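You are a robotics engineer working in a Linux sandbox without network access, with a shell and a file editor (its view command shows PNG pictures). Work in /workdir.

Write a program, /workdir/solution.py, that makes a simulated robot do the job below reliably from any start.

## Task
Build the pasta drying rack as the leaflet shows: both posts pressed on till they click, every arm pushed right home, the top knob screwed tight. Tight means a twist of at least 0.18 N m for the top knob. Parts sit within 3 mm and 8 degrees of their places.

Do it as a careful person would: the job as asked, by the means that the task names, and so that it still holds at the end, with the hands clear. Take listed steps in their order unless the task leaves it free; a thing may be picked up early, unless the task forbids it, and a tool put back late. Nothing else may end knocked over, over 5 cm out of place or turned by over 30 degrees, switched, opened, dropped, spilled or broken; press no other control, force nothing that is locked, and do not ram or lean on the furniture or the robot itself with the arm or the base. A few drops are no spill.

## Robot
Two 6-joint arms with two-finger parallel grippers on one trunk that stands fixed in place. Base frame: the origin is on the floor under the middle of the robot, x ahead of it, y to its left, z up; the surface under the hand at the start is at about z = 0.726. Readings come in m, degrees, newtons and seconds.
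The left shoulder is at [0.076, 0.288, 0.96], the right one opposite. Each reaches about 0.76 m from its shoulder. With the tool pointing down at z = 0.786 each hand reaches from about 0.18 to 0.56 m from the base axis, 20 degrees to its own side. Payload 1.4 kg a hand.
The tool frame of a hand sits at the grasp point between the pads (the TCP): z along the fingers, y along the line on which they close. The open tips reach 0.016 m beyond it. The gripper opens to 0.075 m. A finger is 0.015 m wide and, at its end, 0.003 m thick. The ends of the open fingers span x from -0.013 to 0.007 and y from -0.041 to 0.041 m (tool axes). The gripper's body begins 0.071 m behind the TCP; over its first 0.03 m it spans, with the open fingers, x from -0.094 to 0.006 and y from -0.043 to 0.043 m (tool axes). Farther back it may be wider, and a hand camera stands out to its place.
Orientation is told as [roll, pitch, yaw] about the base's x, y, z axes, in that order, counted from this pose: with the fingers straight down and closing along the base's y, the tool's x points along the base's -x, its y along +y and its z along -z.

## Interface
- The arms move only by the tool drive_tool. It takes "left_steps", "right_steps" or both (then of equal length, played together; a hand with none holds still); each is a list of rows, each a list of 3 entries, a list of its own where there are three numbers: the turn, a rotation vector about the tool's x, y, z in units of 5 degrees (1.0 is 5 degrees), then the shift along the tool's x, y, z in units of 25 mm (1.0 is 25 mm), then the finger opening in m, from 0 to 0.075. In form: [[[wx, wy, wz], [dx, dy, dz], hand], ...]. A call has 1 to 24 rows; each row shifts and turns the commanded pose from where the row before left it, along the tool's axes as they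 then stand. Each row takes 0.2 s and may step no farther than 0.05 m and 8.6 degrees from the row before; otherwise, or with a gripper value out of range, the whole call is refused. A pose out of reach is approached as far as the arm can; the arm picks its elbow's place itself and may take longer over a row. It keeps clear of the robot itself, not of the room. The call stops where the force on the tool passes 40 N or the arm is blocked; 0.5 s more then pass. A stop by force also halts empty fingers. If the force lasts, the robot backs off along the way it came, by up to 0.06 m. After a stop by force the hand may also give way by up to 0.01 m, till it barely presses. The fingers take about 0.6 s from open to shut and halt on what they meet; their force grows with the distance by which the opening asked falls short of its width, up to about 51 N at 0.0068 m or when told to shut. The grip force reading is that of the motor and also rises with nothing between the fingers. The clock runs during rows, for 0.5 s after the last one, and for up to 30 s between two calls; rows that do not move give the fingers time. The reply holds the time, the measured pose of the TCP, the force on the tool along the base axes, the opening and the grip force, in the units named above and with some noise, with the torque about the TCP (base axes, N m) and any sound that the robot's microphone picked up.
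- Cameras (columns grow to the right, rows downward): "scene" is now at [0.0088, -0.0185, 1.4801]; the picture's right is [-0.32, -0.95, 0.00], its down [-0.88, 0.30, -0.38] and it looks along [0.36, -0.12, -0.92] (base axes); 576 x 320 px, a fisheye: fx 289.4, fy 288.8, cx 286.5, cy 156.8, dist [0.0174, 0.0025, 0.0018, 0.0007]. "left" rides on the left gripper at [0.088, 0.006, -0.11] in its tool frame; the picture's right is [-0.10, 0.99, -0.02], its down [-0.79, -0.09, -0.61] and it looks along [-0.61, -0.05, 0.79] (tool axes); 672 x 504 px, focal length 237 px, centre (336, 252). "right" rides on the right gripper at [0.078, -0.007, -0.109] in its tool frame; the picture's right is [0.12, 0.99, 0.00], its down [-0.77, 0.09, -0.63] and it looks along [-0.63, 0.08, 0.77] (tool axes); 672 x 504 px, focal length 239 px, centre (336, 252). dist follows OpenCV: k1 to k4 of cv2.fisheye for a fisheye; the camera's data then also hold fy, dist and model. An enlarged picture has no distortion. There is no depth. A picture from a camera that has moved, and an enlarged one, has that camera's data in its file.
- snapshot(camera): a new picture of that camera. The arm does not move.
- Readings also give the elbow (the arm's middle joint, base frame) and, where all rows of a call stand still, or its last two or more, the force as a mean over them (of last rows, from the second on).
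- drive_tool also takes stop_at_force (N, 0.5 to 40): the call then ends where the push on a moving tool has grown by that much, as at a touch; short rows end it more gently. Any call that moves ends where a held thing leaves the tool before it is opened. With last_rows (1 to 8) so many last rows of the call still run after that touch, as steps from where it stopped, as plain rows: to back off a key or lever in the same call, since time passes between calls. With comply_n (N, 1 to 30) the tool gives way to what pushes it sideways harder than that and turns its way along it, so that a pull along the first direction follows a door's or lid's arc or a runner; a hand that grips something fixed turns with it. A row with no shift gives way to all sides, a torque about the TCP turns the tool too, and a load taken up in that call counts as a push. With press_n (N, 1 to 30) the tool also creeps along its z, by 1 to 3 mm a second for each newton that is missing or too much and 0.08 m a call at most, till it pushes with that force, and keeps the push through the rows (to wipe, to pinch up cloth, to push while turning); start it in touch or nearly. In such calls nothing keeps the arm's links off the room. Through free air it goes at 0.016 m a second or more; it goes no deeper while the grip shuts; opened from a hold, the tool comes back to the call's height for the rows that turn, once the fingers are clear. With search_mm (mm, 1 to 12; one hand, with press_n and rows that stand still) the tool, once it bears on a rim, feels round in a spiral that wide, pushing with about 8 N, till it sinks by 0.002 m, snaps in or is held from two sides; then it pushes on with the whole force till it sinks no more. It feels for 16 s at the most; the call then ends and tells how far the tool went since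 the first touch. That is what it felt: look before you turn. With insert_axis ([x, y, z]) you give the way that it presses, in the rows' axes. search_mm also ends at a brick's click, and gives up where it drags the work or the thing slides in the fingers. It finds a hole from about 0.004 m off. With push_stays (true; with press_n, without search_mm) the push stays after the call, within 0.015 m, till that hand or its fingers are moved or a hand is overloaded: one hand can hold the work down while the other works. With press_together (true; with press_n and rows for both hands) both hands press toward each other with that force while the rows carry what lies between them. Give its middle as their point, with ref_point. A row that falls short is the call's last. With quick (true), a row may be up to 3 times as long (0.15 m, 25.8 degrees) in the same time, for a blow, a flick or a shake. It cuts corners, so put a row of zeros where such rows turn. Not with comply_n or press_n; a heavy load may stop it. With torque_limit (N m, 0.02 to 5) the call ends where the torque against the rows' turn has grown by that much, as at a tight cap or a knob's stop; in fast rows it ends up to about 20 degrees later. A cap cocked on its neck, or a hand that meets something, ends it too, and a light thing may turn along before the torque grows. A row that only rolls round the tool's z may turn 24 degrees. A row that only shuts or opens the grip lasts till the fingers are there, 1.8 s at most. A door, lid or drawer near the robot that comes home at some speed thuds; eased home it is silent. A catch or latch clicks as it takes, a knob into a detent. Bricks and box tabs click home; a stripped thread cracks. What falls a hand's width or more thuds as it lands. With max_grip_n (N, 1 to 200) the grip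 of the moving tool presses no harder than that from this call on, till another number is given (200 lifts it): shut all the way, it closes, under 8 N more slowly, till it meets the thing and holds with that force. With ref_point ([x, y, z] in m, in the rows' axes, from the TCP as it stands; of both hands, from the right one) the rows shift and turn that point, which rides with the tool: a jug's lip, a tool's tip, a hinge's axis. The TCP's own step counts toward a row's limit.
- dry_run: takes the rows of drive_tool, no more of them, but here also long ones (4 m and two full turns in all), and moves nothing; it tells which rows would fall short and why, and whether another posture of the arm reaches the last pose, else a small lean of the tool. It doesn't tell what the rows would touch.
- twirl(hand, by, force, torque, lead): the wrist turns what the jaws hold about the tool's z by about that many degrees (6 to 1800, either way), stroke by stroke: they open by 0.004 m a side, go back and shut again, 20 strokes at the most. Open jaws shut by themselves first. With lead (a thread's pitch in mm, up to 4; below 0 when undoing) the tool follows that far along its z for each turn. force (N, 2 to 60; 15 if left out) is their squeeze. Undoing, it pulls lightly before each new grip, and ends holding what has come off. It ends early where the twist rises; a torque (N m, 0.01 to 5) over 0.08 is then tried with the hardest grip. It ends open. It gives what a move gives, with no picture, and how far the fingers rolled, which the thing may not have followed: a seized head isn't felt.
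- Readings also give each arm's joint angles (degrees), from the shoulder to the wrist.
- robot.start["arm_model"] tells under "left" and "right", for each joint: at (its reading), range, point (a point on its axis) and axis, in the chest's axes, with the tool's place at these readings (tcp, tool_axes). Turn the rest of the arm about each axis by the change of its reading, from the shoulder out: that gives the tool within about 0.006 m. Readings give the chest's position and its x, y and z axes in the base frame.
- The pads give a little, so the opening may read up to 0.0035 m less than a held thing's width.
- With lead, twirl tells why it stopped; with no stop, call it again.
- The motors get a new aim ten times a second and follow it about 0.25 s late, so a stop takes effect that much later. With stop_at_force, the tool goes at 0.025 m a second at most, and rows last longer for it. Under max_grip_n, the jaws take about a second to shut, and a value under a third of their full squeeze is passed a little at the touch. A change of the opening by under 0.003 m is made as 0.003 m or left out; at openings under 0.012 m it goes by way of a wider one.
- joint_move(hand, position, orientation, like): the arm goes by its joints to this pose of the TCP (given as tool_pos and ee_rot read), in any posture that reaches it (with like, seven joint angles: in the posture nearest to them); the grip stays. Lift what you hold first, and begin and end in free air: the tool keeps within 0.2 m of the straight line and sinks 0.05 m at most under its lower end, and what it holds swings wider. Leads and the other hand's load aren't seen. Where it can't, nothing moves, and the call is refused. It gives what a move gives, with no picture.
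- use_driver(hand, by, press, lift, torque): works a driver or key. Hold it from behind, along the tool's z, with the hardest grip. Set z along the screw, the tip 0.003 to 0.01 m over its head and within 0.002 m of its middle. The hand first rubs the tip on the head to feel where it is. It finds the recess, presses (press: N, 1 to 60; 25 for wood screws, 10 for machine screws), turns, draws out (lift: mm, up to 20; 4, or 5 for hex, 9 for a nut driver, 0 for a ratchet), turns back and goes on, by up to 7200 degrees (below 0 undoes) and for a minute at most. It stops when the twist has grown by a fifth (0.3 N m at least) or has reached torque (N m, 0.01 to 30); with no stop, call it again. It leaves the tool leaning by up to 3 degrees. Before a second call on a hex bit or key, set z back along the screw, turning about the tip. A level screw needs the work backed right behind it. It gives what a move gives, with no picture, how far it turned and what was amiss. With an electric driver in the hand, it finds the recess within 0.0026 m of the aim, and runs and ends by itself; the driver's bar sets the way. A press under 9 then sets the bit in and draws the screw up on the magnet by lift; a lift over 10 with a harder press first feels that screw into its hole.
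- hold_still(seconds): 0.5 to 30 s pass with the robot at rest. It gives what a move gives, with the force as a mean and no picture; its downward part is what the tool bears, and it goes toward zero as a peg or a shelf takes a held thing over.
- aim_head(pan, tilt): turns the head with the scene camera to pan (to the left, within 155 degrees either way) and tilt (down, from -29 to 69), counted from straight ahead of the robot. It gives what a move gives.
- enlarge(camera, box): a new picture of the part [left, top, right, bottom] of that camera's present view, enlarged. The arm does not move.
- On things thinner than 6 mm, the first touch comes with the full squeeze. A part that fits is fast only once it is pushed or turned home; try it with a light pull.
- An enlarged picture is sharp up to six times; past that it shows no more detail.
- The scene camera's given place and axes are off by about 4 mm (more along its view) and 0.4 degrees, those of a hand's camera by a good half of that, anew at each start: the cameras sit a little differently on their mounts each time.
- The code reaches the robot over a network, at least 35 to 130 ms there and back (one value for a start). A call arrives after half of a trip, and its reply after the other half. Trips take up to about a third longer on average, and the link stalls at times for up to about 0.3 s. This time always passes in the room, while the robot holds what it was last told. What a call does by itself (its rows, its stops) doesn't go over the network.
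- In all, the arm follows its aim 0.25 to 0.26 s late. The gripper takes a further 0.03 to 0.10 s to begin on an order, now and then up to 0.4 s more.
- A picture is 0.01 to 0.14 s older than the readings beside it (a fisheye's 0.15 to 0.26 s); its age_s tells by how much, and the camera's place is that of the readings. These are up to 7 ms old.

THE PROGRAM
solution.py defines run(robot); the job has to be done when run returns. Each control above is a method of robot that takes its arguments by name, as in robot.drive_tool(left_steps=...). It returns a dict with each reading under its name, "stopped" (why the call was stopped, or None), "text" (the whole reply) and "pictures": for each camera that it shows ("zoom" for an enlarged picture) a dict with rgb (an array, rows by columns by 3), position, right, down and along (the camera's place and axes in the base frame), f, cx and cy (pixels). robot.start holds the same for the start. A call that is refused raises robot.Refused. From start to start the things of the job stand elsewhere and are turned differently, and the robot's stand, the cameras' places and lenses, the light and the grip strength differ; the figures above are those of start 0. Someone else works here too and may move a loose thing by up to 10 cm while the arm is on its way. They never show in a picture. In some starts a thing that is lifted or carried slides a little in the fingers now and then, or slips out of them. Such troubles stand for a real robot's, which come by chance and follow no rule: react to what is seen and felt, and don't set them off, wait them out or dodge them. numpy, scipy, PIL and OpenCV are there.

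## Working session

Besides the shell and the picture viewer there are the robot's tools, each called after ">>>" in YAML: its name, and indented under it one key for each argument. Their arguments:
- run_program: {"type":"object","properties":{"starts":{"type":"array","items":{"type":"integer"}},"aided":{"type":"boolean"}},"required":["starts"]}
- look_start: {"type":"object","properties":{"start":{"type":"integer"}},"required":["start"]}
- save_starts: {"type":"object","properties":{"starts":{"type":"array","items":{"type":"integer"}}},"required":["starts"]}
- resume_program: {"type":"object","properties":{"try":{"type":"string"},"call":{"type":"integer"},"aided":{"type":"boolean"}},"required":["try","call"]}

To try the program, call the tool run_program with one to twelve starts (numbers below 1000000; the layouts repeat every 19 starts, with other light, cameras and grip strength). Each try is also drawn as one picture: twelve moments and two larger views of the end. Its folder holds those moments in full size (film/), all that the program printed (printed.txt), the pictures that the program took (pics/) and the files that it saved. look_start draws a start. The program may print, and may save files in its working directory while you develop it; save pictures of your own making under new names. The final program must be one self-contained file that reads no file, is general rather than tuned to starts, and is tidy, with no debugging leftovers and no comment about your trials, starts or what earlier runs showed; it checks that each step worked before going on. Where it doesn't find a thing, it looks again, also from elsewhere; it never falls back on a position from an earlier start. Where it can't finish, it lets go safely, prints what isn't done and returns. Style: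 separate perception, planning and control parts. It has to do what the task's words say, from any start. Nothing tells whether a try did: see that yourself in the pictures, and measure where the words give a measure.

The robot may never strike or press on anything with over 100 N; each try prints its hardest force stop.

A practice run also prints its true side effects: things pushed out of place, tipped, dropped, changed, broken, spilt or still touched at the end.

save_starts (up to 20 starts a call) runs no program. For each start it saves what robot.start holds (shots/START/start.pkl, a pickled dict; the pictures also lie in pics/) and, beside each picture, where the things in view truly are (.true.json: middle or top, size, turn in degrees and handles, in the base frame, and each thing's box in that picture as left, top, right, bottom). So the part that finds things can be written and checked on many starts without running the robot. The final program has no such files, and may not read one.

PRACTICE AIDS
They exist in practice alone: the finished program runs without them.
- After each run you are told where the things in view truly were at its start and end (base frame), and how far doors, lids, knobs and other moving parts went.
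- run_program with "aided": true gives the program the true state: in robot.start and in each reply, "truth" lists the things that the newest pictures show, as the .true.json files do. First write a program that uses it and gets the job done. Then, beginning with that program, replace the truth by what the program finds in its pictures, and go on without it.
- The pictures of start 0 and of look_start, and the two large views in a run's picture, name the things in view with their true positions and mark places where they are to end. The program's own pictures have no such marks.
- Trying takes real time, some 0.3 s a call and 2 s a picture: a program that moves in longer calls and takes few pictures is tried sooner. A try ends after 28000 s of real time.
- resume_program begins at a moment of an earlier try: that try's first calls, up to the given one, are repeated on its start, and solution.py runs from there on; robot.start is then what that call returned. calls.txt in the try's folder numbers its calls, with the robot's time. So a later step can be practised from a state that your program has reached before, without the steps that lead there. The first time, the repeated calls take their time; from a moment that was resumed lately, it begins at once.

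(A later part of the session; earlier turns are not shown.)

```bash
cd /workdir && cat src/j_job.py
```

```text
# ======================================================================================
# The job
# ======================================================================================


class Job:
    """The leaflet's steps. Each does only what is still undone, so after any trouble the build is simply begun again."""

    def __init__(self, robot):
        self.world = World(robot.start)
        self.link = Link(robot, self.world)
        self.planner = Planner(self.world)
        self.eyes = Eyes(self.link, self.world)
        self.control = Controller(self.link, self.world, self.planner)
        self.skills = Skills(self.world, self.eyes, self.planner, self.control)
        self.site = None

    def prepare(self):
        """Finds the work, and the errors of the arms and the cameras."""
        world = self.world
        for hand in world.hands:
            self.control.jump(hand, hand.solve(self.planner.rest_pose(hand)))
        for pan in (0, 15, -15):
            self.eyes.aim(pan)
            tiles = self.eyes.first_survey()
            if tiles:
                break
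        else:
            raise Trouble("the board and the foot aren't seen")
        sights = {hand: [] for hand in world.hands}
        for hand in world.hands:
            for joints in self.planner.lookouts(hand, 6):
                self.control.travel(hand, joints)
                view = self.eyes.sight(hand, 30)
                sights[hand] += [view] * (view is not None)
                hand.rezero()
            self.skills.rest(hand)
        result = self.eyes.calibrate(tiles, sights)
        log("calibrated", [len(v) for v in sights.values()], "%.1f" % result.cost, "scale %.4f" % (world.kit.mm / MM), *[(h.zero / DEG).round(1) for h in world.hands], self.eyes.missing())
        self.search()
        self.site = self.planner.site()

    def provide(self, kind, errand, spoken_for=()):
        """A hold by which a loose part of this kind can be brought to a goal. If need be, one is first laid elsewhere."""
        world, sides = self.world, [hand.side for hand in errand.hands]
        for detours in range(5):
            parts = [part for part in world.loose(kind) if part not in spoken_for]
            parts.sort(key=lambda part: norm(part.middle - self.site[:3, 3]))
            parts = [part for part in parts if np.sign(place(inv(self.site), part.middle)[1]) in sides] or parts
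            hold = self.planner.direct(parts, errand)
            cost = hold.cost if hold else np.inf
            detour = self.planner.detour(parts, errand, cost + 2) if cost > Planner.AWKWARD and detours < 4 else None
            if detour is None:
                break
            self.skills.relay(detour)
        if hold is None:
            for part in () if any(map(self.uncover, parts)) else parts:
                world.doubt(part)
            raise Trouble(f"no {kind} could be taken where it lay")
        return hold

    def lay_aside(self, part):
        """Lays a loose part away from the rack. Tells whether there was a way."""
        hold = self.planner.choose(part, self.planner.aside(part, part.world, self.world.hands), MOVING[part.kind])
        if hold:
            self.skills.relay(hold)
        return hold is not None

    def uncover(self, part):
        """Gets a loose part out from under the rack's arms. Tells whether there was a way."""
        for _ in range(3):
            hold = self.planner.move_off(part)
            if hold is None:
                break
            self.skills.swing(hold)
            if self.lay_aside(part):
                return True
        return False

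    def place_foot(self):
        world = self.world
        if world.foot is None:
            raise Trouble("the foot isn't seen")
        if len(world.rack) == 1 and norm(world.foot.world[:2, 3] - self.site[:2, 3]) > 20 * MM:
            errand = Errand(world.hands, [self.site @ turn(2, yaw * DEG) for yaw in range(30, 360, 60)], HOVER * Z)
            self.skills.relay(self.provide("foot", errand))

    def clear_site(self):
        """Lays aside the parts that would be out of reach under the rack's arms."""
        world = self.world
        for part in world.loose("knob") + world.loose("short post") + world.loose("hub"):
            if norm((part.middle - world.foot.middle)[:2]) < 0.175:
                self.lay_aside(part)

    def stack(self, kind, under):
        """Sets a post, a hub or the knob on the part under it, and brings it home."""
        world, skills = self.world, self.skills
        if not world.on(under, kind):
            errand = Errand.onto(under, kind, world.kit.seats(kind, under.kind), world.hands)
            hold = self.provide(kind, errand)
            skills.pick(hold)
            mate = skills.present(hold.hand, under, errand)
            skills.enter(mate)
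            self.seat(mate, False)
        part, = world.on(under, kind)
        if not part.home:
            self.seat(*skills.regrasp({part: world.hands}), True)
        if not part.home:
            raise Trouble(f"the {kind} doesn't go home")
        return part

    def seat(self, mate, again):
        """A knob has to be tight, and a post has to click, unless it stays right down under a second hard push."""
        part, skills = mate.part, self.skills
        if part.kind == "knob":
            sure, force = skills.screw(mate), 0
        else:
            force = skills.push(mate, 8 if part.kind == "hub" else 34)
            sure = part.clicked or part.kind == "hub"
        skills.gauge(mate)
        part.home = part.offset[2] < skills.HOME if sure else again and force >= 30 and part.offset[2] < skills.HOME / 2
        save(self, part.kind[:4] + str(len(self.world.rack)))

    def face(self, hub, hole):
        """Turns the rack on its site until this hole faces the left hand."""
        for _ in range(5):
            angle = wrap(heading(self.site[:3, 1]) - heading(hub.world[:3, 0]) - hole * np.pi / 3)
            slide = (self.site - hub.world)[:3, 3] * (1, 1, 0)
            log("face", angle / DEG, slide / MM)
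            if abs(angle) < 6 * DEG and norm(slide) < 25 * MM:
                return
            slide *= min(1, 30 * MM / norm(slide))
            goals = [shift(slide) @ hub.world @ turn(2, np.clip(angle, -most * DEG, most * DEG)) for most in (70, 35)]
            hold = self.planner.choose(hub, Errand(self.world.hands, goals, costs=(0, 5)), PRESSING["hub"])
            if hold is None:
                return
            self.skills.swing(hold)

    def fetch_arms(self, hub, errands):
        """Has each of these hands bring an arm before its hole. They pick them up at once where there is room."""
        holds = {}
        for hand, errand in errands.items():
            if not hand.held:
                holds[hand] = self.provide("arm", errand, [hold.part for hold in holds.values()])
        if len(holds) == 2 and sum(hand.side * hold.part.middle[1] for hand, hold in holds.items()) > 0.22:
            self.skills.pick(*holds.values())
        for hand in holds:
            if not hand.held:
                self.skills.rest(self.world.other(hand))
                self.skills.pick(holds[hand])
        return [self.skills.present(hand, hub, errand) for hand, errand in errands.items()]

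    def pair(self, hub, first):
        """Pushes arms into two opposite holes at once, so that each hand bears the push of the other."""
        world, skills = self.world, self.skills
        self.face(hub, first)
        errands, started = {}, {}
        for hand, hole in zip(world.hands, (first, (first + 3) % 6)):
            if world.arm_in(hub, hole):
                started[world.arm_in(hub, hole)] = [hand]
            else:
                seats = [world.kit.seats("arm", "hub")[hole] @ turn(2, spin * DEG) for spin in (0, -10, 10)]
                errands[hand] = Errand.onto(hub, "arm", seats, [hand])
        mates = self.fetch_arms(hub, errands)
        for mate in mates:
            skills.enter(mate)
        mates += skills.regrasp(started)
        skills.deepen_holds(mates)
        stalled = skills.work_in(mates, hard=not errands)
        skills.gauge(*mates)
        for mate in mates:
            mate.part.home = stalled and mate.part.offset[2] < skills.HOME
        log("pair", stalled, *[(mate.part.offset / units(1, 1)).round(1) for mate in mates])
        save(self, "pair%d" % len(world.rack))

    def fill(self, hub):
        """Gives a hub its six arms."""
        world = self.world
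        for _ in range(7):
            arms = [world.arm_in(hub, hole) for hole in range(6)]
            holes = [hole for hole in range(6) if not all(arm and arm.home for arm in arms[hole % 3::3])]
            if not holes:
                return
            if len(world.rack) == 3:
                self.clear_site()
            self.pair(hub, min(holes, key=lambda k: angle_between((hub.world @ world.kit.mouth(k))[:3, 2], self.site[:3, 1])))
        raise Trouble("an arm doesn't go home")

    def build(self):
        self.place_foot()
        post = self.stack("long post", self.world.foot)
        self.fill(self.stack("hub", post))
        stub = self.stack("short post", post)
        self.fill(self.stack("hub", stub))
        self.stack("knob", stub)

    def search(self):
        """Looks for parts that are missing: with the head turned, and then from the hands."""
        world, eyes = self.world, self.eyes
        if eyes.missing():
            for pan in (30, -30):
                eyes.aim(pan)
                eyes.complete(Survey(world, eyes.tiles()))
            eyes.aim(0)
        for hand in world.hands:
            for joints in self.planner.lookouts(hand, 4) if eyes.missing() and not hand.held else ():
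                self.control.travel(hand, joints)
                view = eyes.sight(hand)
                if view:
                    eyes.complete(Survey(world, view[:1]))
            self.skills.rest(hand)

    def withdraw(self, keep=False):
        """Lets go and takes the hands out of the way; one that is stuck tries again after the other. Tells whether that worked.

        With keep, a hand may hold on to a drying arm.
        """
        busy = [hand for hand in self.world.hands if hand.held or not self.skills.resting(hand)]
        for hand in busy * 3:
            with contextlib.suppress(Trouble, ValueError):
                if hand in busy:
                    self.control.relax(*busy)
                    self.skills.free(hand, keep and hand.held is not None and hand.held.kind == "arm")
                    self.skills.rest(hand)
                    busy.remove(hand)
        return not busy

    def recover(self, keep):
        """Gets the hands clear and finds out how things stand."""
        self.planner.failed += self.skills.latest
        self.skills.latest = []
        self.eyes.find_rack(self.eyes.tiles())
        if not self.withdraw(keep):
            raise Trouble("a hand can't be got clear")
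        self.eyes.resurvey()
        self.search()
        log("recovered", self.eyes.missing())

    def undone(self):
        counts = {kind: count - sum(p.kind == kind and p.home for p in self.world.parts) for kind, count in Kit.COUNT.items()}
        return ", ".join(f"{count} x {kind}" for kind, count in counts.items() if count and kind != "foot")

    def work(self):
        """Builds the rack, taking stock after each trouble. Gives up when troubles go on without any headway."""
        setbacks, before = 0, None
        while setbacks < 7:
            try:
                if self.site is None:
                    self.prepare()
                elif setbacks:
                    self.recover(setbacks == 1)
                self.build()
                return
            except (Trouble, ValueError) as trouble:
                say("Trouble:", trouble if isinstance(trouble, Trouble) else __import__("traceback").format_exc())
                save(self, "trouble%d" % DEV["n"])
                setbacks, before = 1 + setbacks * (self.undone() == before), self.undone()


def run(robot):
    job = Job(robot)
    job.work()
    job.withdraw()
    print(f"Not done, still to be fitted: {job.undone()}." if job.undone() else "The rack is built.")
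```

```bash
cd /workdir && cat src/i_skills.py
```

```text
# ======================================================================================
# Control: handling single parts
# ======================================================================================


class Skills:
    """Steps that move and look in turn. Each raises Trouble if it didn't work."""

    HOME, STROKE, TWIST, IDLE_TWIST = 2.2 * MM, 90 * DEG, 0.26, 0.1

    def __init__(self, world, eyes, planner, control):
        self.world, self.eyes, self.planner, self.control = world, eyes, planner, control
        self.latest = []

    def move(self, hand, T):
        hand.tool.local = np.eye(4)
        self.control.travel(hand, hand.solve(T))

    def resting(self, hand):
        return norm(difference(hand.tool.world, self.planner.rest_pose(hand))[:3]) < 0.03

    def rest(self, *hands):
        for hand in hands:
            if not self.resting(hand):
                self.move(hand, self.planner.rest_pose(hand))

    def take(self, *holds):
        """Closes the fingers on loose parts, or on parts of the rack."""
        busy, self.latest = [hold.hand for hold in holds], list(holds)
        self.rest(*(hand for hand in self.world.hands if hand not in busy and not hand.held))
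        for hold in holds:
            log("hold", hold.part.kind, hold.hand.name, "%.1f" % hold.cost, mm(hold.grasp)[2], "tilt %.0f" % (np.arctan2(-hold.grasp[2, 0], hold.grasp[2, 2]) / DEG % 360), "%.0f" % (hold.opening / MM), hold.part.middle)
            hold.part.world, hold.hand.opening = hold.origin, hold.opening
            self.move(hold.hand, hover(hold.part, hold.origin @ hold.grasp))
        if holds[0].part.parent:
            self.check(busy)
        goals = {}
        for hold in holds:
            part = hold.part
            if part.parent is None and not self.eyes.locate(hold.hand, part):
                raise Trouble(f"the {part.kind} isn't where it was")
            goals[hold.hand] = part.world @ (np.eye(4) if part.kind == "hub" else respun(part.world, hold.origin)) @ hold.grasp
        self.control.glide(goals)
        self.control.settle(goals, units((1.5, 1, 1.5), 2))
        self.control.grip({hand: 0 for hand in goals})
        log("take", part.kind, *[(mm(inv(T) @ hand.tool.world), hand.width) for hand, T in goals.items()])
        missed = [hold for hold in holds if not self.grips(hold.hand, hold.part)]
        if missed:
            self.latest = missed
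            raise Trouble(f"the fingers missed the {part.kind}")

    def grips(self, hand, part):
        """Whether the fingers stand as they do on this part. The pads give more on a wide, round one."""
        width = CARRYING[part.kind].width * self.world.kit.mm
        return 0.85 * width - 2 * MM < hand.width < width + 2 * MM

    def let_go(self, *hands):
        self.control.grip({hand: min(Hand.OPEN, hand.width + 16 * MM) for hand in hands})
        for hand in hands:
            hand.held = hand.mate = None
        self.control.glide({hand: self.planner.retreat(hand) for hand in hands})

    def pick(self, *holds):
        if holds:
            self.take(*holds)
            for hold in holds:
                hold.hand.carry(hold.part)
            self.control.glide({hold.hand: shift(HOVER * Z) @ hold.hand.tool.world for hold in holds})
        for hold in holds:
            self.inspect(hold.hand)

    def inspect(self, hand, anew=False):
        if not self.grips(hand, hand.held) or not self.eyes.in_hand(hand, anew):
            raise Trouble(f"the {hand.held.kind} has slipped")

    def put_down(self, hand, goal):
        part = hand.held
        tool_at = lambda height: shift(height * Z) @ goal @ inv(part.local)
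        unload = {hand: np.r_[-9.81 * Kit.MASS[part.kind] * Z, 0 * Z]}
        self.move(hand, tool_at(HOVER))
        if hand.width < 4 * MM:
            raise Trouble(f"the {part.kind} has slipped")
        self.eyes.in_hand(hand)
        self.control.glide({hand: tool_at(5 * MM)})
        self.control.settle({hand: tool_at(3 * MM)}, tries=3)
        self.control.press({hand: tool_at(-3 * MM)}, unload)
        self.control.press({hand: hand.tool.world}, unload)
        part.attach(None)
        part.world = goal
        self.let_go(hand)

    def relay(self, hold):
        """Lays a loose part elsewhere."""
        self.pick(hold)
        self.put_down(hold.hand, hold.goal)
        if not self.eyes.locate(hold.hand, hold.part, 3):
            raise Trouble(f"the {hold.part.kind} isn't where it was put")

    def check(self, hands, across=2):
        if not self.eyes.rack(hands, across):
            raise Trouble("the rack isn't as it was")

    def look(self, mate, across=2, steady=False):
        if not self.grips(mate.hand, mate.part):
            raise Trouble(f"the {mate.part.kind} has slipped")
        if not self.eyes.mating(mate, across, steady):
            mate.hand.tool.local = np.eye(4)
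            self.inspect(mate.hand, True)
            if not self.eyes.mating(mate, 6):
                raise Trouble(f"the {mate.part.kind} and its seat aren't both seen")

    def align(self, mate):
        """Brings a held part onto the axis of its seat, just short of touching."""
        self.control.glide({mate.hand: mate.tool_at(mate.entry + 6 * MM)})
        for gap_mm in (3, 2, 2, 2):
            self.control.settle({mate.hand: mate.tool_at(mate.entry + gap_mm * MM)}, units((0.6, 0.6, 1.2), 2))
            self.look(mate)
            if norm(mate.offset[:2]) < 0.8 * MM and norm(mate.offset[3:]) < 2.5 * DEG:
                break

    def lean(self, mates, force, ahead, spin=0, twist=0):
        goals = {mate.hand: mate.tool_at(max(mate.height - ahead, min(mate.height, -3 * MM)), spin) for mate in mates}
        done = self.control.press(goals, {mate.hand: -np.kron((force, twist), mate.home[:3, 2]) for mate in mates})
        log("lean", force, done, *[(mate.offset / units(1, 1)).round(1) for mate in mates], *[mate.hand.force for mate in mates])
        return done

    def present(self, hand, under, errand):
        """Brings the held part before a seat on the part under it. Returns the two as a mate."""
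        goal = self.planner.best_goal(hand, errand)
        if goal is None:
            raise Trouble(f"the {hand.held.kind} can't be brought to its seat as it is held")
        mate = Mate(hand, under, errand.seats[[T is goal for T in errand.goals].index(True)])
        self.move(hand, mate.tool_at(mate.entry + STAND_OFF))
        self.inspect(hand)
        return mate

    def feel_in(self, mate, depth, force, wiggle):
        """Lets an aligned part touch its seat, and works it in by so much with a light push and a twist to and fro."""
        for _ in range(3):
            if mate.depth < 2 * MM:
                step = self.control.correction(mate.hand, mate.tool_at(mate.height - 2.5 * MM), units((0.6, 0.6, 0.8), 2))[-1]
                self.control.tap({mate.hand: step}, False)
                log("creep", (mate.offset / units(1, 1)).round(1))
        for _ in range(2):
            for share, spin in ((0, 0), (0.5, wiggle), (1, -wiggle)):
                if mate.depth < max(depth + 1.5 * MM, 4.5 * MM):
                    self.lean([mate], share * force, 3 * MM, spin)
            self.lean([mate], 0, 0, mate.offset[5])
            self.look(mate, 3, True)
            if mate.depth > depth:
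                return True
        return False

    def stuck(self, mate):
        """Draws a held part just clear of its seat. Tells whether it stays in all the same."""
        if mate.depth < -3 * MM:
            return False
        self.control.glide({mate.hand: mate.drawn_back(6 * MM)})
        if not self.eyes.mating(mate, 6) or mate.depth < 1.9 * MM:
            return False
        self.control.relax(mate.hand)
        return True

    def enter(self, mate):
        """Starts a part into its seat. After a miss it twists farther, then aims aside."""
        hand, hand.mate = mate.hand, mate
        depth_mm, force, *wiggles = {"arm": (2.8, 1.5, 0, 0), "knob": (1.9, 3, 25, 25)}.get(mate.part.kind, (5, 4, 2, 26))
        self.look(mate)
        for misses, aside_mm in enumerate((0, 0, 1.3, -1.3, 2.4, -2.4)):
            mate.aside = aside_mm * MM * mate.blind_way
            self.align(mate)
            if self.feel_in(mate, depth_mm * MM, force, wiggles[misses % 2] * DEG) or self.stuck(mate):
                hand.origin, mate.aside = None, np.zeros(3)
                return
        raise Trouble(f"the {mate.part.kind} doesn't go in")

    def push(self, mate, most):
        """Pushes a part along its axis, harder whenever it hardly moves, till it clicks. Returns the force that it came to."""
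        force, borne = 2, 0
        with contextlib.suppress(Trouble):
            for _ in range(40):
                before = mate.height
                if force > most or mate.part.clicked or before < -12 * MM or not self.lean([mate], force, 4 * MM if force < 8 else 2 * MM):
                    break
                force, borne = force + 4 * (before - mate.height < 1.5 * MM), force
            for share in (0.5, 0):
                self.lean([mate], share * borne, 0)
        return borne

    def work_in(self, mates, hard=False, rounds=10):
        """Pushes two opposite arms toward each other and twists them to and fro. Tells whether they stopped under a firm push.

        Where the hands seem to go on beyond home, the fingers are sliding along the arms.
        """
        force, rise, most, slide = (16, 3, 22, 5 * MM) if hard else (12, 1, 16, 1 * MM)
        left, stalled = [np.inf, np.inf], False
        try:
            for share in (0.3, 0.65):
                self.lean(mates, share * force, 2 * MM)
            while not stalled and len(left) < 2 + rounds and force > 5 and np.ptp([mate.height for mate in mates]) < 15 * MM:
                if all(self.lean(mates, force, 2 * MM, spin * DEG) for spin in (10, -10)):
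                    left.append(sum(mate.height for mate in mates))
                    force, stalled = min(force + rise, most), left[-3] - left[-1] < 2 * MM or left[-2] < -slide
                else:
                    force = most = force - 2
            for share in (0.8, 0.4, 0):
                self.lean(mates, share * force, 0)
        except Trouble:
            self.control.relax(*(mate.hand for mate in mates))
        return stalled and force >= 10

    def deepen_holds(self, mates):
        """Where only the finger tips hold one of two started arms, pushes them in till their holes bear them, and grips it deeper."""
        shallow = [mate for mate in mates if mate.overreach < 4.5 * MM]
        if shallow:
            self.work_in(mates, rounds=1)
        for mate in shallow:
            self.look(mate, 4)
            if mate.depth > 6 * MM:
                hand, stays = mate.hand, mate.part.world
                goal = {hand: shift((9 * MM - mate.overreach) * mate.inward) @ hand.tool.world}
                self.control.grip({hand: hand.width + 10 * MM})
                self.control.glide(goal)
                self.control.settle(goal, tries=3)
                self.control.grip({hand: 0})
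                mate.part.world = stays
                self.inspect(hand)
                log("deepened", "%.1f" % (mate.overreach / MM))

    def wind_back(self, mate):
        """Opens the fingers round the knob and swings them back for a new stroke. Returns how far the rack has turned."""
        hand, knob, foot = mate.hand, mate.part, self.world.foot
        facing = lambda: inv(mate.under.world) @ frame(mate.home[:3, 2], mate.home[:3, 3] - hand.kinematics.base, mate.home[:3, 3])
        height, before = mate.height, foot.world
        self.control.grip({hand: hand.width + 14 * MM})
        mate.seat, knob.local = facing(), inv(self.planner.screwing_grasp())
        self.control.glide({hand: mate.tool_at(height, self.STROKE / 2)}, 0.6)
        knob.parent, knob.seat, knob.local = mate.under, mate.seat, mate.seat @ shift(height * Z)
        self.check([hand], 3)
        mate.seat = facing()
        return difference(foot.world, before)[5]

    def regrip(self, mate, spin):
        hand, knob = mate.hand, mate.part
        knob.world = mate.home @ shift(mate.height * Z) @ turn(2, spin)
        goal = {hand: knob.world @ self.planner.screwing_grasp()}
        if spin != self.STROKE / 2:
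            self.control.glide(goal)
        self.control.settle(goal, units((1.5, 1, 1.5), 2), 3)
        self.control.grip({hand: 0})
        knob.attach(hand.tool)
        if not self.grips(hand, knob):
            raise Trouble("the fingers missed the knob")

    def stroke(self, mate, spot):
        """Turns the knob by one stroke, drawing the rack back toward its spot if it has crept. Returns the twist that it took."""
        crept = (self.world.foot.middle - spot) * (1, 1, 0)
        mate.aside = -crept * 8 * MM / max(norm(crept), 16 * MM)
        self.lean([mate], 6, 0.5 * MM, -self.STROKE / 2)
        twist = mate.hand.torque[2]
        self.lean([mate], 0, 0, mate.offset[5])
        mate.aside = np.zeros(3)
        return twist

    def screw(self, mate):
        """Runs the knob down until it sinks no more or the rack turns with it, and then tightens it. Tells whether it is tight."""
        idle, heights, forces, spot = [], [np.inf] * 5, [16, 16, 18, 18, 20, 20], self.world.foot.middle
        while forces and len(idle) < 45:
            turned = self.wind_back(mate)
            heights.append(mate.height)
            if idle and (abs(turned) > 6 * DEG or heights[-6] - heights[-1] < 0.3 * MM):
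                self.regrip(mate, 30 * DEG)
                if self.tighten(mate, forces.pop(0), np.median(idle + [self.IDLE_TWIST] * 3)):
                    return True
            else:
                self.regrip(mate, self.STROKE / 2)
                idle.append(self.stroke(mate, spot))
        return False

    def tighten(self, mate, force, idle):
        """Bears down so that the rack can't turn, and turns the knob on until the twist has grown enough over the idle one.

        The joints' friction shows in that reading too, so it is believed only after a good way.
        """
        twists, tight = [], False
        for share in (0.3, 0.65, 1):
            self.lean([mate], share * force, 0, mate.offset[5])
        for spin in range(26, -40, -4):
            if not tight and self.lean([mate], force, 0, spin * DEG, 0.8 * self.TWIST):
                twists.append(mate.hand.torque[2] - idle)
                tight = len(twists) >= 7 and np.mean(twists[-3:]) >= self.TWIST
        log("tighten", force, idle, np.round(twists, 2))
        for share in (1, 0.65, 0.3, 0):
            self.lean([mate], share * force, 0, mate.offset[5])
        return tight

    def release(self, *mates):
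        for mate in mates:
            part, height = mate.part, np.clip(mate.height, 0, mate.entry)
            part.parent, part.seat, part.local = mate.under, mate.seat, mate.seat @ shift(height * Z)
        self.let_go(*(mate.hand for mate in mates))

    def gauge(self, *mates):
        """Lets go of parts in their seats, measures how deep they sit, and takes the hands away."""
        hands = [mate.hand for mate in mates]
        self.release(*mates)
        self.check(hands, 4)
        self.rest(*hands)
        if not all(mate.part.gauged and mate.part.offset[2] < self.HOME for mate in mates):
            self.check([])

    def seize(self, *holds):
        """Takes hold of parts that are in their seats. Returns them as mates."""
        self.take(*holds)
        for hold in holds:
            part, under = hold.part, hold.part.parent
            seat = part.seat @ respun(part.seat, part.local)
            hold.hand.carry(part)
            hold.hand.mate, hold.hand.origin = Mate(hold.hand, under, seat), None
        return [hold.hand.mate for hold in holds]

    def regrasp(self, parts):
        """Takes hold of each of these parts in its seat, with one of the hands given for it."""
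        holds = [self.planner.choose(part, Errand(hands, [part.world]), PRESSING[part.kind]) for part, hands in parts.items()]
        if None in holds:
            raise Trouble("a part of the rack can't be reached")
        return self.seize(*holds) if holds else []

    def swing(self, hold):
        """Turns and slides the whole rack by one of its parts."""
        hand, part, foot = hold.hand, hold.part, self.world.foot
        mate, = self.seize(hold)
        start, pivot = part.world, foot.world @ shift((part.middle - foot.middle) * Z)
        self.control.glide({hand: hold.goal @ inv(part.local)}, 0.4)
        self.control.settle({hand: hold.goal @ inv(part.local)}, units(3, 2), 3)
        self.control.relax(hand)
        went = difference(part.world @ inv(start) @ pivot, pivot)
        foot.world = shift(*went[:2], 0) @ foot.world @ turn(2, went[5])
        part.world = mate.home
        self.release(mate)
        self.check([hand], 5)
        self.rest(hand)

    def free(self, hand, keep):
        """Draws a hand back after a trouble. A part in its seat is left there, and any other is laid down unless it is to be kept."""
        part, mate = hand.held, hand.mate
        if mate and (hand.origin is None or hand.width < 4 * MM or self.stuck(mate)):
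            self.release(mate)
        elif part is None or hand.width < 4 * MM:
            self.world.forget(part)
            self.let_go(hand)
        else:
            if mate:
                self.control.glide({hand: mate.drawn_back(STAND_OFF)}, 0.1)
                hand.mate = None
            if not keep:
                self.put_down(hand, self.planner.way_back(hand))
```

```bash
cd /workdir && grep -l "leant" runs/*/dev.txt | head -40; grep -h "leant" runs/05[13]*/dev.txt | cut -c1-400; sed -n 895,910p runs/053_start232/calls.txt | cut -c1-200
```

```text
runs/053_start232/dev.txt
#905 drive_tool {'stopped': 'stopped in row 22 (left hand): the arm was blocked; the commanded pose is now the measured one', 'the left forearm leant on something, up to 35 N': '', 'stopped in row 22 (left hand)': 'the arm was blocked; the commanded pose is now the measured one'}
#906 drive_tool {'the left forearm leant on something, up to 5 N': ''}
#931 drive_tool {'stopped': 'stopped in row 8 (left hand): the arm was blocked; the commanded pose is now the measured one', 'the left forearm leant on something, up to 55 N': '', 'stopped in row 8 (left hand)': 'the arm was blocked; the commanded pose is now the measured one'}
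#949 drive_tool {'stopped': 'stopped in row 11 (left hand): the arm was blocked; the commanded pose is now the measured one', 'the left forearm leant on something, up to 59 N': '', 'stopped in row 11 (left hand)': 'the arm was blocked; the commanded pose is now the measured one'}
895 1251.0 s drive_tool
896 1251.8 s joint_move
897 1251.8 s enlarge
898 1254.2 s drive_tool
899 1255.4 s drive_tool
900 1256.6 s drive_tool
901 1257.9 s drive_tool
902 1259.3 s drive_tool
903 1260.6 s drive_tool
904 1263.0 s drive_tool
905 1268.3 s drive_tool
906 1269.6 s drive_tool
907 1275.6 s drive_tool
908 1276.4 s joint_move
909 1276.5 s enlarge
910 1278.8 s drive_tool
```

```bash
cd /workdir && cat src/g_planning.py
```

```text
# ======================================================================================
# Planning: clearances, routes and grasps
# ======================================================================================

HOVER, STAND_OFF = 50 * MM, 25 * MM


class Trouble(Exception):
    """A step that didn't work."""


class Clearance:
    """Tells how far one arm, with what it carries, stays from everything else."""

    def __init__(self, world, hand, opening=None, ignore=(), load=None):
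        self.world, self.hand = world, hand
        carried = world.carried(hand.tool)
        things = [p for p in world.parts if p not in carried] + [world.board, world.plate] + world.other(hand).bodies
        things = [t for t in things + [world.leaflet] if t is not None and t not in ignore]
        berth = lambda thing: 0 if isinstance(thing, Part) else 4 * MM if thing is world.leaflet else 12 * MM
        self.balls = np.vstack([place_balls(t.world, t.shape.balls) + (0, 0, 0, berth(t)) for t in things])
        half = (hand.width if opening is None else opening) / 2
        on_tool = [(np.eye(4), hand.tool), (hand.camera.local, hand.camera), *zip((shift(half * Y), shift(-half * Y)), hand.fingers)]
        self.members = [(-1, hand.tool.local @ T, node.shape) for T, node in on_tool]
        self.members += [(i, np.eye(4), hand.limbs[i - 1].shape) for i in (2, 3)]
        if load is None:
            load = np.vstack([np.zeros((0, 4))] + [place_balls(inv(hand.tool.world), p.balls) for p in carried])
        self.load = place_balls(hand.tool.local, load)

    @staticmethod
    def _placed(frames, points):
        return points @ frames[:, :3, :3].transpose(0, 2, 1) + frames[:, None, :3, 3]

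    def _near(self, centres, reach):
        return self.balls[(norm(self.balls[:, :3] - centres) - self.balls[:, 3]).min(0) < reach]

    def __call__(self, joints, enough=0.03):
        """The clearance at each row of joints, up to enough; it is negative also where the row is out of reach."""
        joints = np.nan_to_num(np.atleast_2d(joints), nan=9.0)
        links = self.hand.links(joints)
        room = np.where(self.hand.kinematics.margin(joints) > 0, enough, -1.0)
        for index, offset, shape in self.members:
            frames, spare = links[index] @ offset, max(shape.slack - 1.5 * MM, 0)
            corners = self._placed(frames, shape.corners)
            room = np.minimum(room, (corners[..., 2] - self.world.ground(corners)).min(1) - spare)
            near = self._near(self._placed(frames, shape.centre[None]), shape.radius + enough)
            local = self._placed(inv(frames), near[:, :3])
            for planes in shape.pieces if len(near) else ():
                room = np.minimum(room, ((local @ planes[:, :3].T + planes[:, 3]).max(2) - near[:, 3]).min(1) - spare)
        for ball, centres in zip(self.load, self._placed(links[-1], self.load[:, :3]).transpose(1, 0, 2)):
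            room = np.minimum(room, centres[:, 2] - self.world.ground(centres) - ball[3])
            room = np.minimum(room, (norm(self.balls[:, :3] - centres[:, None]) - self.balls[:, 3]).min(1) - ball[3])
        return room


def leg(start, goal, step=2.5 * DEG):
    return np.linspace(start, goal, 2 + int(norm(np.nan_to_num(goal - start) * (1, 1, 1, 0.6, 0.5, 0.4)) / step))


class Planner:
    """Chooses routes and grasps. It moves nothing."""

    SHADOW, AWKWARD = 0.2, 9

    def __init__(self, world):
        self.world = world
        self.random = np.random.default_rng(0)
        self.failed = []

    def rest_pose(self, hand):
        """Beside the shoulder, out of the head's view of the work."""
        return shift(0.23, 0.46 * hand.side, 0.98) @ turn(2, 40 * DEG * hand.side) @ turn(1, 170 * DEG)

    def route(self, hand, goal):
        """Joint waypoints from where the arm is to the goal's joints, with as wide a berth as can be had."""
        clearance = Clearance(self.world, hand)
        if clearance(goal)[0] < -2 * MM:
            raise Trouble(f"the {hand.name} hand can't get there")
        for berth in (25 * MM, 10 * MM, 3 * MM):
            route = self._route(hand, goal, clearance, berth)
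            if route:
                return route
        raise Trouble(f"no free route for the {hand.name} hand")

    def _route(self, hand, goal, clearance, berth):
        """A route that keeps this berth, except close to its ends, or None."""
        start = hand.joints
        ends = np.array([start, goal])
        tight = clearance(ends)

        def clear(a, b):
            rows = leg(a, b)
            away = norm((rows[:, None] - ends) * (1, 1, 1, 0.6, 0.5, 0.4))
            return (clearance(rows) >= np.minimum(berth, (tight - 1.5 * MM + 2.4 * berth * away).min(1))).all()

        def exits(joints):
            T = hand.pose_at(joints)
            ways = [0.06 * Z, 0.13 * Z, -0.08 * T[:3, 2], 0.08 * hand.side * Y, 0.08 * Z - 0.08 * T[:3, 2], -0.08 * X]
            return [joints] + [q for q in hand.solve(np.array([shift(way) @ T for way in ways])) if clear(joints, q)]

        if clear(start, goal):
            return [start, goal]
        pairs = sorted(itertools.product(exits(start), exits(goal)), key=lambda p: norm(np.diff([start, *p, goal], axis=0)).sum())
        for a, b in pairs:
            if clear(a, b):
                return [start, a, b, goal]
        for attempt in range(400):
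            a, b = pairs[self.random.integers(len(pairs))]
            via = a + self.random.uniform(0, 1, 6) * (b - a) + self.random.normal(0, (12 + attempt / 12) * DEG, 6)
            if clearance(via)[0] >= berth and abs(hand.pose_at(via)[1, 3]) < 0.55 and clear(a, via) and clear(via, b):
                return [start, a, via, b, goal]
        return None

    def retreat(self, hand):
        """Where an open hand draws back to: along its fingers if it can, else more or less upward."""
        T = hand.tool.world
        ways = np.array([0.9 * HOVER * size * unit(up * Z - T[:3, 2]) for size in (1, 0.6) for up in (0, 0.5, 1.5, 10)])
        joints = hand.solve(np.array([[shift(share * way) @ T for way in ways] for share in (0.3, 0.6, 1)]))
        room = Clearance(self.world, hand)(joints.reshape(-1, 6), 2 * MM).reshape(3, -1)
        return shift(ways[np.argmax(room.sum(0))]) @ T

    def lookouts(self, hand, count):
        """Joints, as different as can be, from which the hand's camera overlooks its half of the board."""
        world, chosen, poses = self.world, [], []
        for _ in range(1500):
            target = place(world.board.world, (self.random.uniform(-0.03, 0.05), hand.side * self.random.uniform(0, 0.2), 0))
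            slant, way, roll = self.random.uniform((125, -180, -180), (175, 180, 180)) * DEG
            camera = shift(target) @ turn(2, way) @ turn(1, slant) @ turn(2, roll) @ shift(0, 0.04, -self.random.uniform(0.26, 0.36))
            poses.append(camera @ inv(hand.mount))
        joints = hand.solve(np.array(poses))
        joints = joints[(hand.kinematics.margin(joints) > 15 * DEG) & (np.abs(joints[:, 4] - np.pi / 2) < 50 * DEG)]
        joints = joints[Clearance(world, hand)(joints, 0.06) >= 0.06]
        chosen = [joints.mean(0)]
        for _ in range(count):
            chosen.append(joints[norm((joints[:, None] - chosen) / joints.std(0)).min(1).argmax()])
        return sorted(chosen[1:], key=lambda q: q[5])

    def room_for(self, part, poses):
        """How far a part would lie from all other things at each of these poses."""
        world = self.world
        things = [p for p in world.parts if part not in p.chain()] + [world.board]
        others = np.vstack([place_balls(t.world, t.shape.balls) for t in things + [world.leaflet] if t is not None])
        own = [place_balls(T, part.shape.balls)[:, None] for T in poses]
        return np.array([(norm(balls[..., :3] - others[:, :3]) - balls[..., 3] - others[:, 3]).min() for balls in own])

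    def site(self):
        """Where to build: a pose on the board whose y axis is the line on which the two hands push in a pair of arms."""
        world, kit = self.world, self.world.kit
        limit = (Kit.BOARD[0] - 62) * kit.mm
        spots = place(world.board.world, [(x, y, 0) for x in np.linspace(-limit, limit, 19) for y in np.arange(-10, 11) * 0.01])
        room = self.room_for(world.foot, [shift(spot) for spot in spots])
        cost = 3 * np.exp(-room / (4 * MM)) + np.square(place(inv(world.board.world), spots)[:, 1] / 0.06)
        for part in world.loose("hub") + world.loose("short post") + world.loose("knob"):
            cost += np.exp(-np.square(norm(spots - part.middle) / 0.15))
        sites = np.array([[shift(spot) @ turn(2, yaw * DEG) for yaw in range(-20, 21, 5)] for spot in spots])
        arms = [shift(height * kit.mm * Z) @ kit.seats("arm", "hub")[0] for height in (160, 221)]
        holds = [shift(0.085 * Z) @ turn(2, np.pi) @ turn(1, 240 * DEG), shift(0.115 * Z) @ turn(1, 145 * DEG)]
        strain = sum(np.exp(-hand.ease(sites @ turn(2, hand.side * np.pi / 2) @ arm @ hold).clip(-0.2) / (12 * DEG))
                     for hand in world.hands for arm in arms for hold in holds)
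        return sites[np.unravel_index(np.argmin(cost[:, None] + strain), strain.shape)]

    def grasps(self, part, style):
        """Tool poses in the part's frame, and what each costs."""
        if part.kind == "hub":
            ways = (np.arange(6) + 0.5) * np.pi / 3
        else:
            ways = heading(part.world[2, :3]) + np.arange(24) * np.pi / 12
        height, tilt, depth, way = np.array(list(itertools.product(style.heights, style.tilts, style.depths, ways)), float).T
        poses = turn(2, way) @ turn(1, tilt * DEG)
        poses[:, :3, 3] = np.outer(height * self.world.kit.mm, Z) - poses[:, :3, 2] * (16 - depth[:, None]) * MM
        lean, rise = (part.world @ poses)[:, 2, 1:3].T
        usable = (rise < -0.1) & (np.abs(lean) < 0.55)
        return poses[usable], (style.cost(height, tilt, depth) + np.square(lean / 0.25))[usable]

    def distrust(self, hand, part, grasps):
        """What these grasps cost more for being like those that have led to trouble."""
        traits = lambda G: np.concatenate([G[..., 2, :] / (0.2, 0.2, 0.2, 8 * MM), norm(G[..., None, :2, 3]) / (3 * MM)], -1)
        alike = [hold for hold in self.failed if hold.hand is hand and hold.part.kind == part.kind]
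        return sum(1.5 * np.exp(-np.square(norm(traits(grasps) - traits(hold.grasp))) / 2) for hold in alike)

    def crowding(self, hand, grasps):
        """What these grasps of an arm cost for taking the hand near the middle of the hub, where the other hand works."""
        points = np.r_[hand.tool.shape.corners, place(hand.camera.local, hand.camera.shape.corners)]
        tools = self.world.kit.seats("arm", "hub")[0] @ grasps
        return 4 * np.exp(-(points @ tools[:, 0, :3].T + tools[:, 0, 3]).min(0) / (14 * MM))

    def choose(self, part, errand, style, below=np.inf):
        """The best hold by which a part can be taken and brought to one of the errand's goals, or None."""
        world, best, empty = self.world, Hold(below), np.zeros((0, 4))
        grasps, plain = self.grasps(part, style)
        taking = np.array([hover(part, part.world @ grasps, share) for share in (0, 0.3, 1)])
        for hand in (hand for hand in errand.hands if not hand.held):
            first, base = hand.ease(taking).min(0), plain + self.distrust(hand, part, grasps)
            if part.kind == "arm" and errand.seats:
                base = base + self.crowding(hand, grasps)
            usable = np.flatnonzero((first > 2 * DEG) & (base < best.cost))
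            leaving = hand.solve(errand.stations(np.array(errand.goals)[:, None] @ grasps[usable]))
            second = hand.kinematics.margin(leaving).min(0)
            costs = np.where(second > 4 * DEG, 4 * np.exp(-second / (12 * DEG)), np.inf) + np.c_[errand.costs]
            costs += base[usable] + 2 * np.exp(-first[usable] / (8 * DEG))
            yielding = [] if world.other(hand).held else world.other(hand).bodies
            for opening, extra in style.openings(world.kit):
                before = Clearance(world, hand, opening, yielding, empty)
                after = Clearance(world, hand, opening, yielding + world.carried(part.chain()[-1]), empty)
                for i in np.argsort(costs.min(0)):
                    if costs[:, i].min() + extra >= best.cost:
                        break
                    totals = costs[:, i] + extra + cramp(before(hand.solve(taking[:, usable[i]]), 0.01).min(), 1.5 * MM)
                    for k in np.argsort(totals)[:6]:
                        if totals[k] < best.cost:
                            cost = totals[k] + cramp(after(leaving[:, k, i], 0.02).min(), 4 * MM)
                            if cost < best.cost:
                                best = Hold(cost, hand, part, part.world, grasps[usable[i]], errand.goals[k], opening)
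        return best if best.hand else None

    def direct(self, parts, errand):
        """A hold on the first of these loose parts that isn't awkward to bring to a goal, else the best one, or None."""
        best = Hold(np.inf)
        for part in parts:
            for twin in part.twins() if best.cost > self.AWKWARD else ():
                with part.imagined(twin):
                    best = self.choose(part, errand, CARRYING[part.kind], best.cost) or best
        return best if best.hand else None

    def resting_places(self, part, like, count):
        """Poses, lying as in the pose like or else standing, on free and flat spots away from the rack."""
        world, (deep, wide) = self.world, np.array(Kit.BOARD) * self.world.kit.mm
        axis = like[:3, 2] * ((0, 0, 1) if abs(like[2, 2]) > 0.7 else (1, 1, 0))
        attitudes = [frame(axis, like[:3, 0])] + [np.eye(4)] * (part.kind in ("hub", "knob", "short post"))
        poses = []
        for x, y, yaw in self.random.uniform((0.04 - deep, -wide, 0), (deep + 0.12, wide, 2 * np.pi), (12 * count, 3)):
            T = turn(2, yaw) @ attitudes[len(poses) % len(attitudes)] @ shift(-part.shape.centre)
            spot, corners = place(world.board.world, (x, y, 0)), place(T, part.shape.corners)
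            under = world.ground(spot + np.r_[0.6 * corners, wreath(0.025, 0, 0, 8)[:, :3]])
            if np.ptp(under) == 0 and world.plausible(spot) and norm((spot - world.foot.middle)[:2]) > self.SHADOW:
                poses.append(shift(*spot[:2], under[0] - corners[:, 2].min()) @ T)
        return [T for T, room in zip(poses, self.room_for(part, poses)) if room > 15 * MM][:count]

    def aside(self, part, like, hands):
        """The errand of laying a part on a free spot near the pose like, within easy reach and not behind the rack."""
        places = self.resting_places(part, like, 120)
        spots = np.array(places)[:, :3, 3]
        moves = np.array([norm(difference(T, like) / units(200, 120)) for T in places])
        reach = np.min([norm((spots - hand.kinematics.base)[:, :2]) for hand in self.world.hands], 0)
        behind = np.exp(-np.square((spots - self.world.foot.middle)[:, 1] / 0.15))
        return Errand(hands, places, HOVER * Z, moves + (reach / 0.48) ** 8 + 4 * behind + 2 * np.exp(-self.room_for(part, places) / 0.03))

    def detour(self, parts, errand, below):
        """A hold by which a part can be laid where it is easy to take for an errand, or nearer to that; else None."""
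        for part in parts[:2]:
            places, costs, hold = [], [], None
            for _ in range(8):
                for T in self.resting_places(part, part.world, 60):
                    with part.imagined(T):
                        costs.append((self.choose(part, errand, CARRYING[part.kind], 8) or Hold(np.inf)).cost)
                    places.append(T)
                good = [T for T, cost in zip(places, costs) if cost < np.inf][:30]
                if good:
                    further = [10 + min(norm(difference(T, G) / units(100, 20)) for G in good) for T in places]
                    laying = Errand(self.world.hands, places, HOVER * Z, np.minimum(costs, further))
                    hold = self.choose(part, laying, MOVING[part.kind], below)
                if hold and hold.cost < 5 + len(places) / 60:
                    break
            if hold:
                return hold
        return None

    def move_off(self, part):
        """A hold on one of the rack's arms by which it can be turned and slid off a loose part under them, or None."""
        world, foot, moves, costs = self.world, self.world.foot, [], []
        away, best = (foot.middle - part.middle) * (1, 1, 0), Hold(np.inf)
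        arms = [arm for arm in world.rack if arm.kind == "arm" and arm.home and norm(away) < self.SHADOW + 0.05]
        laying = arms and self.aside(part, part.world, world.hands)
        for slide, way, yaw in itertools.product((10, 35, 60), range(-90, 91, 45), range(-30, 31, 10)) if arms else ():
            T = shift(place(turn(2, way * DEG), slide * MM * unit(away))) @ foot.world @ turn(2, yaw * DEG)
            if np.ptp(world.ground(place(T, 0.7 * foot.shape.corners))) == 0 and self.room_for(foot, [T])[0] > 6 * MM:
                with foot.imagined(T):
                    hold = self.choose(part, laying, MOVING[part.kind])
                if hold:
                    moves.append(T @ inv(foot.world))
                    costs.append(2 * hold.cost + slide / 30 + abs(yaw) / 30)
        for arm in arms if moves else ():
            errand = Errand(world.hands, [move @ arm.world for move in moves], costs=costs)
            best = self.choose(arm, errand, PRESSING["arm"], best.cost) or best
        return best if best.hand else None

    def best_goal(self, hand, errand):
        """The goal that a hand can best bring its part to, or None."""
        room, grasp = Clearance(self.world, hand, load=np.zeros((0, 4))), inv(hand.held.local)
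        best = (np.inf, None)
        for goal, cost in zip(errand.goals, itertools.cycle(errand.costs)):
            joints = hand.solve(errand.stations(goal @ grasp))
            ease = hand.kinematics.margin(joints).min()
            spare = room(joints).min() if ease > 0 else -1
            if spare > -1.5 * MM:
                cost += 4 * np.exp(-ease / (12 * DEG)) + 4 * np.exp(-spare / (6 * MM))
                best = (cost, goal) if cost < best[0] else best
        return best[1]

    def screwing_grasp(self):
        """The tool's pose in the knob's frame that lets the hand swing farthest round it."""
        return shift(18 * self.world.kit.mm * Z) @ turn(1, 143 * DEG) @ shift(-10 * MM * Z)

    def way_back(self, hand):
        """Where a hand is to lay down what it holds: where it came from, else on a free spot, else just above either."""
        for lift_mm in (0, 4, 8, 14, 24):
            for errand in (Errand([hand], [hand.origin], HOVER * Z), self.aside(hand.held, hand.origin, [hand])):
                errand.goals = [shift(lift_mm * MM * Z) @ T for T in errand.goals]
                goal = self.best_goal(hand, errand)
                if goal is not None:
                    return goal
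        raise Trouble(f"there is no place for the {hand.held.kind}")


def cramp(room, scale):
    """What it costs to work with so little room."""
    return 3 * np.exp(-room / scale) if room > 0.5 * MM else np.inf


def hover(part, tool, share=1.0):
    """Where the tool waits before it takes a part: above a loose one, and drawn back from one on the rack."""
    return shift(share * HOVER * Z) @ tool if part.parent is None else tool @ shift(-share * HOVER * Z)


class Errand:
    """Poses, to one of which one of these hands is to bring a part; way_out leads from there to where it waits first."""

    def __init__(self, hands, goals, way_out=0 * Z, costs=(0,)):
        self.hands, self.goals, self.costs = hands, goals, np.array(costs)
        self.moves, self.seats = [np.eye(4), shift(way_out)], None

    @classmethod
    def onto(cls, under, kind, seats, hands):
        """The errand of bringing a part of this kind to one of these seats on another, and of twisting it there."""
        goals = [under.world @ seat for seat in seats]
        errand = cls(hands, goals, goals[0][:3, 2] * (under.kit.entry(kind, under.kind) + STAND_OFF))
        errand.moves += [goals[0] @ turn(2, spin * DEG) @ inv(goals[0]) for spin in (-30, 30) if kind == "knob"]
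        errand.seats = seats
        return errand

    def stations(self, tool):
        """The tool's poses at the goal, before it and after it."""
        return np.array([move @ tool for move in self.moves] + [tool @ shift(-HOVER * Z)])


class Hold:
    """A plan to take a part: its pose when the plan was made, the tool's pose in its frame, and its goal."""

    def __init__(self, cost, hand=None, part=None, origin=None, grasp=None, goal=None, opening=None):
        self.cost, self.hand, self.part, self.origin = cost, hand, part, origin
        self.grasp, self.goal, self.opening = grasp, goal, opening


class Mate:
    """A held part and the seat that it is to take on the part under it."""

    def __init__(self, hand, under, seat):
        self.hand, self.part, self.under = hand, hand.held, under
        self.seat, self.entry = seat, under.kit.entry(hand.held.kind, under.kind)
        self.aside = np.zeros(3)

    @property
    def home(self):
        """The pose that is aimed at: the seat, or a little aside of it."""
        return shift(self.aside) @ self.under.world @ self.seat

    @property
    def blind_way(self):
        """The way across the seat's axis along which the hand's camera judges worst."""
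        return frame(self.home[:3, 2], place(self.home, self.entry * Z) - self.hand.camera.world[:3, 3])[:3, 0]

    @property
    def offset(self):
        return gap(inv(self.home) @ self.part.world)

    @property
    def height(self):
        """How far the part still has to go along its axis."""
        return self.offset[2]

    @property
    def depth(self):
        """How far the part is in."""
        return self.entry - self.height

    @property
    def inward(self):
        """The way across the part's axis in which the fingers point."""
        return frame(self.part.world[:3, 2], self.hand.tool.world[:3, 2])[:3, 0]

    @property
    def overreach(self):
        """How far the finger tips pass the part's axis."""
        return (place(self.hand.tool.world, 16 * MM * Z) - self.part.middle) @ self.inward

    def tool_at(self, height, spin=0):
        return self.home @ shift(height * Z) @ turn(2, spin) @ inv(self.part.local)

    def drawn_back(self, clear):
        """The tool's pose, moved along the axis until the part is so far clear of its seat."""
        return shift((self.depth + clear) * self.home[:3, 2]) @ self.hand.tool.world


class Style:
    """How a kind of part is best held. Heights run along its axis; a tilt of 180 degrees is straight from
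    above, and less than that puts the hand's camera lower; depths tell how far the finger tips pass its axis."""

    def __init__(self, width, heights, tilts, best_tilts, depths):
        self.width, self.heights, self.tilts, self.best_tilts, self.depths = width, heights, tilts, best_tilts, depths

    def cost(self, height, tilt, depth):
        slant = np.square(np.subtract.outer(self.best_tilts, tilt) / 30).min(0)
        return np.abs(height - self.heights[0]) / 30 + slant + 2 * (1 - depth / self.depths[0])

    def openings(self, kit):
        """How wide the fingers may stand as they come, and what that costs."""
        return [(min(Hand.OPEN, self.width * kit.mm + spare * MM), cost) for spare, cost in ((18, 0), (9, 1.5))]


CARRYING = {"foot": Style(43, (25,), range(130, 211, 10), [170], (6, 4)),
            "long post": Style(26, (75, 55, 95, 120), range(100, 261, 10), [120], (12, 8, 5)),
            "hub": Style(52.5, (14, 18), range(120, 231, 4), [140], (12, 8, 4, 0)),
            "arm": Style(11, (92, 104, 80, 68, 58), [*range(100, 136, 5), *range(220, 251, 5)], [135, 235], (8, 6, 4, 2)),
            "short post": Style(26, (22,), range(95, 261, 5), [130], (12, 8, 5)),
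            "knob": Style(30, (18,), range(110, 221, 5), [143], (6,))}
MOVING = {kind: Style(style.width, style.heights + {"arm": (56, 44)}.get(kind, ()), range(30, 331, 10),
                      range(60, 301, 30), style.depths) for kind, style in CARRYING.items()}
PRESSING = {"long post": Style(26, (130,), range(120, 171, 10), [150], (12,)),
            "hub": Style(52.5, (14,), range(100, 231, 10), [140], (12, 8, 5)),
            "arm": Style(11, (115,), [*range(110, 166, 5), *range(200, 251, 10)], [140, 200], (12, 8)),
            "short post": Style(26, (24,), range(120, 171, 10), [150], (12,)),
            "knob": CARRYING["knob"]}
```

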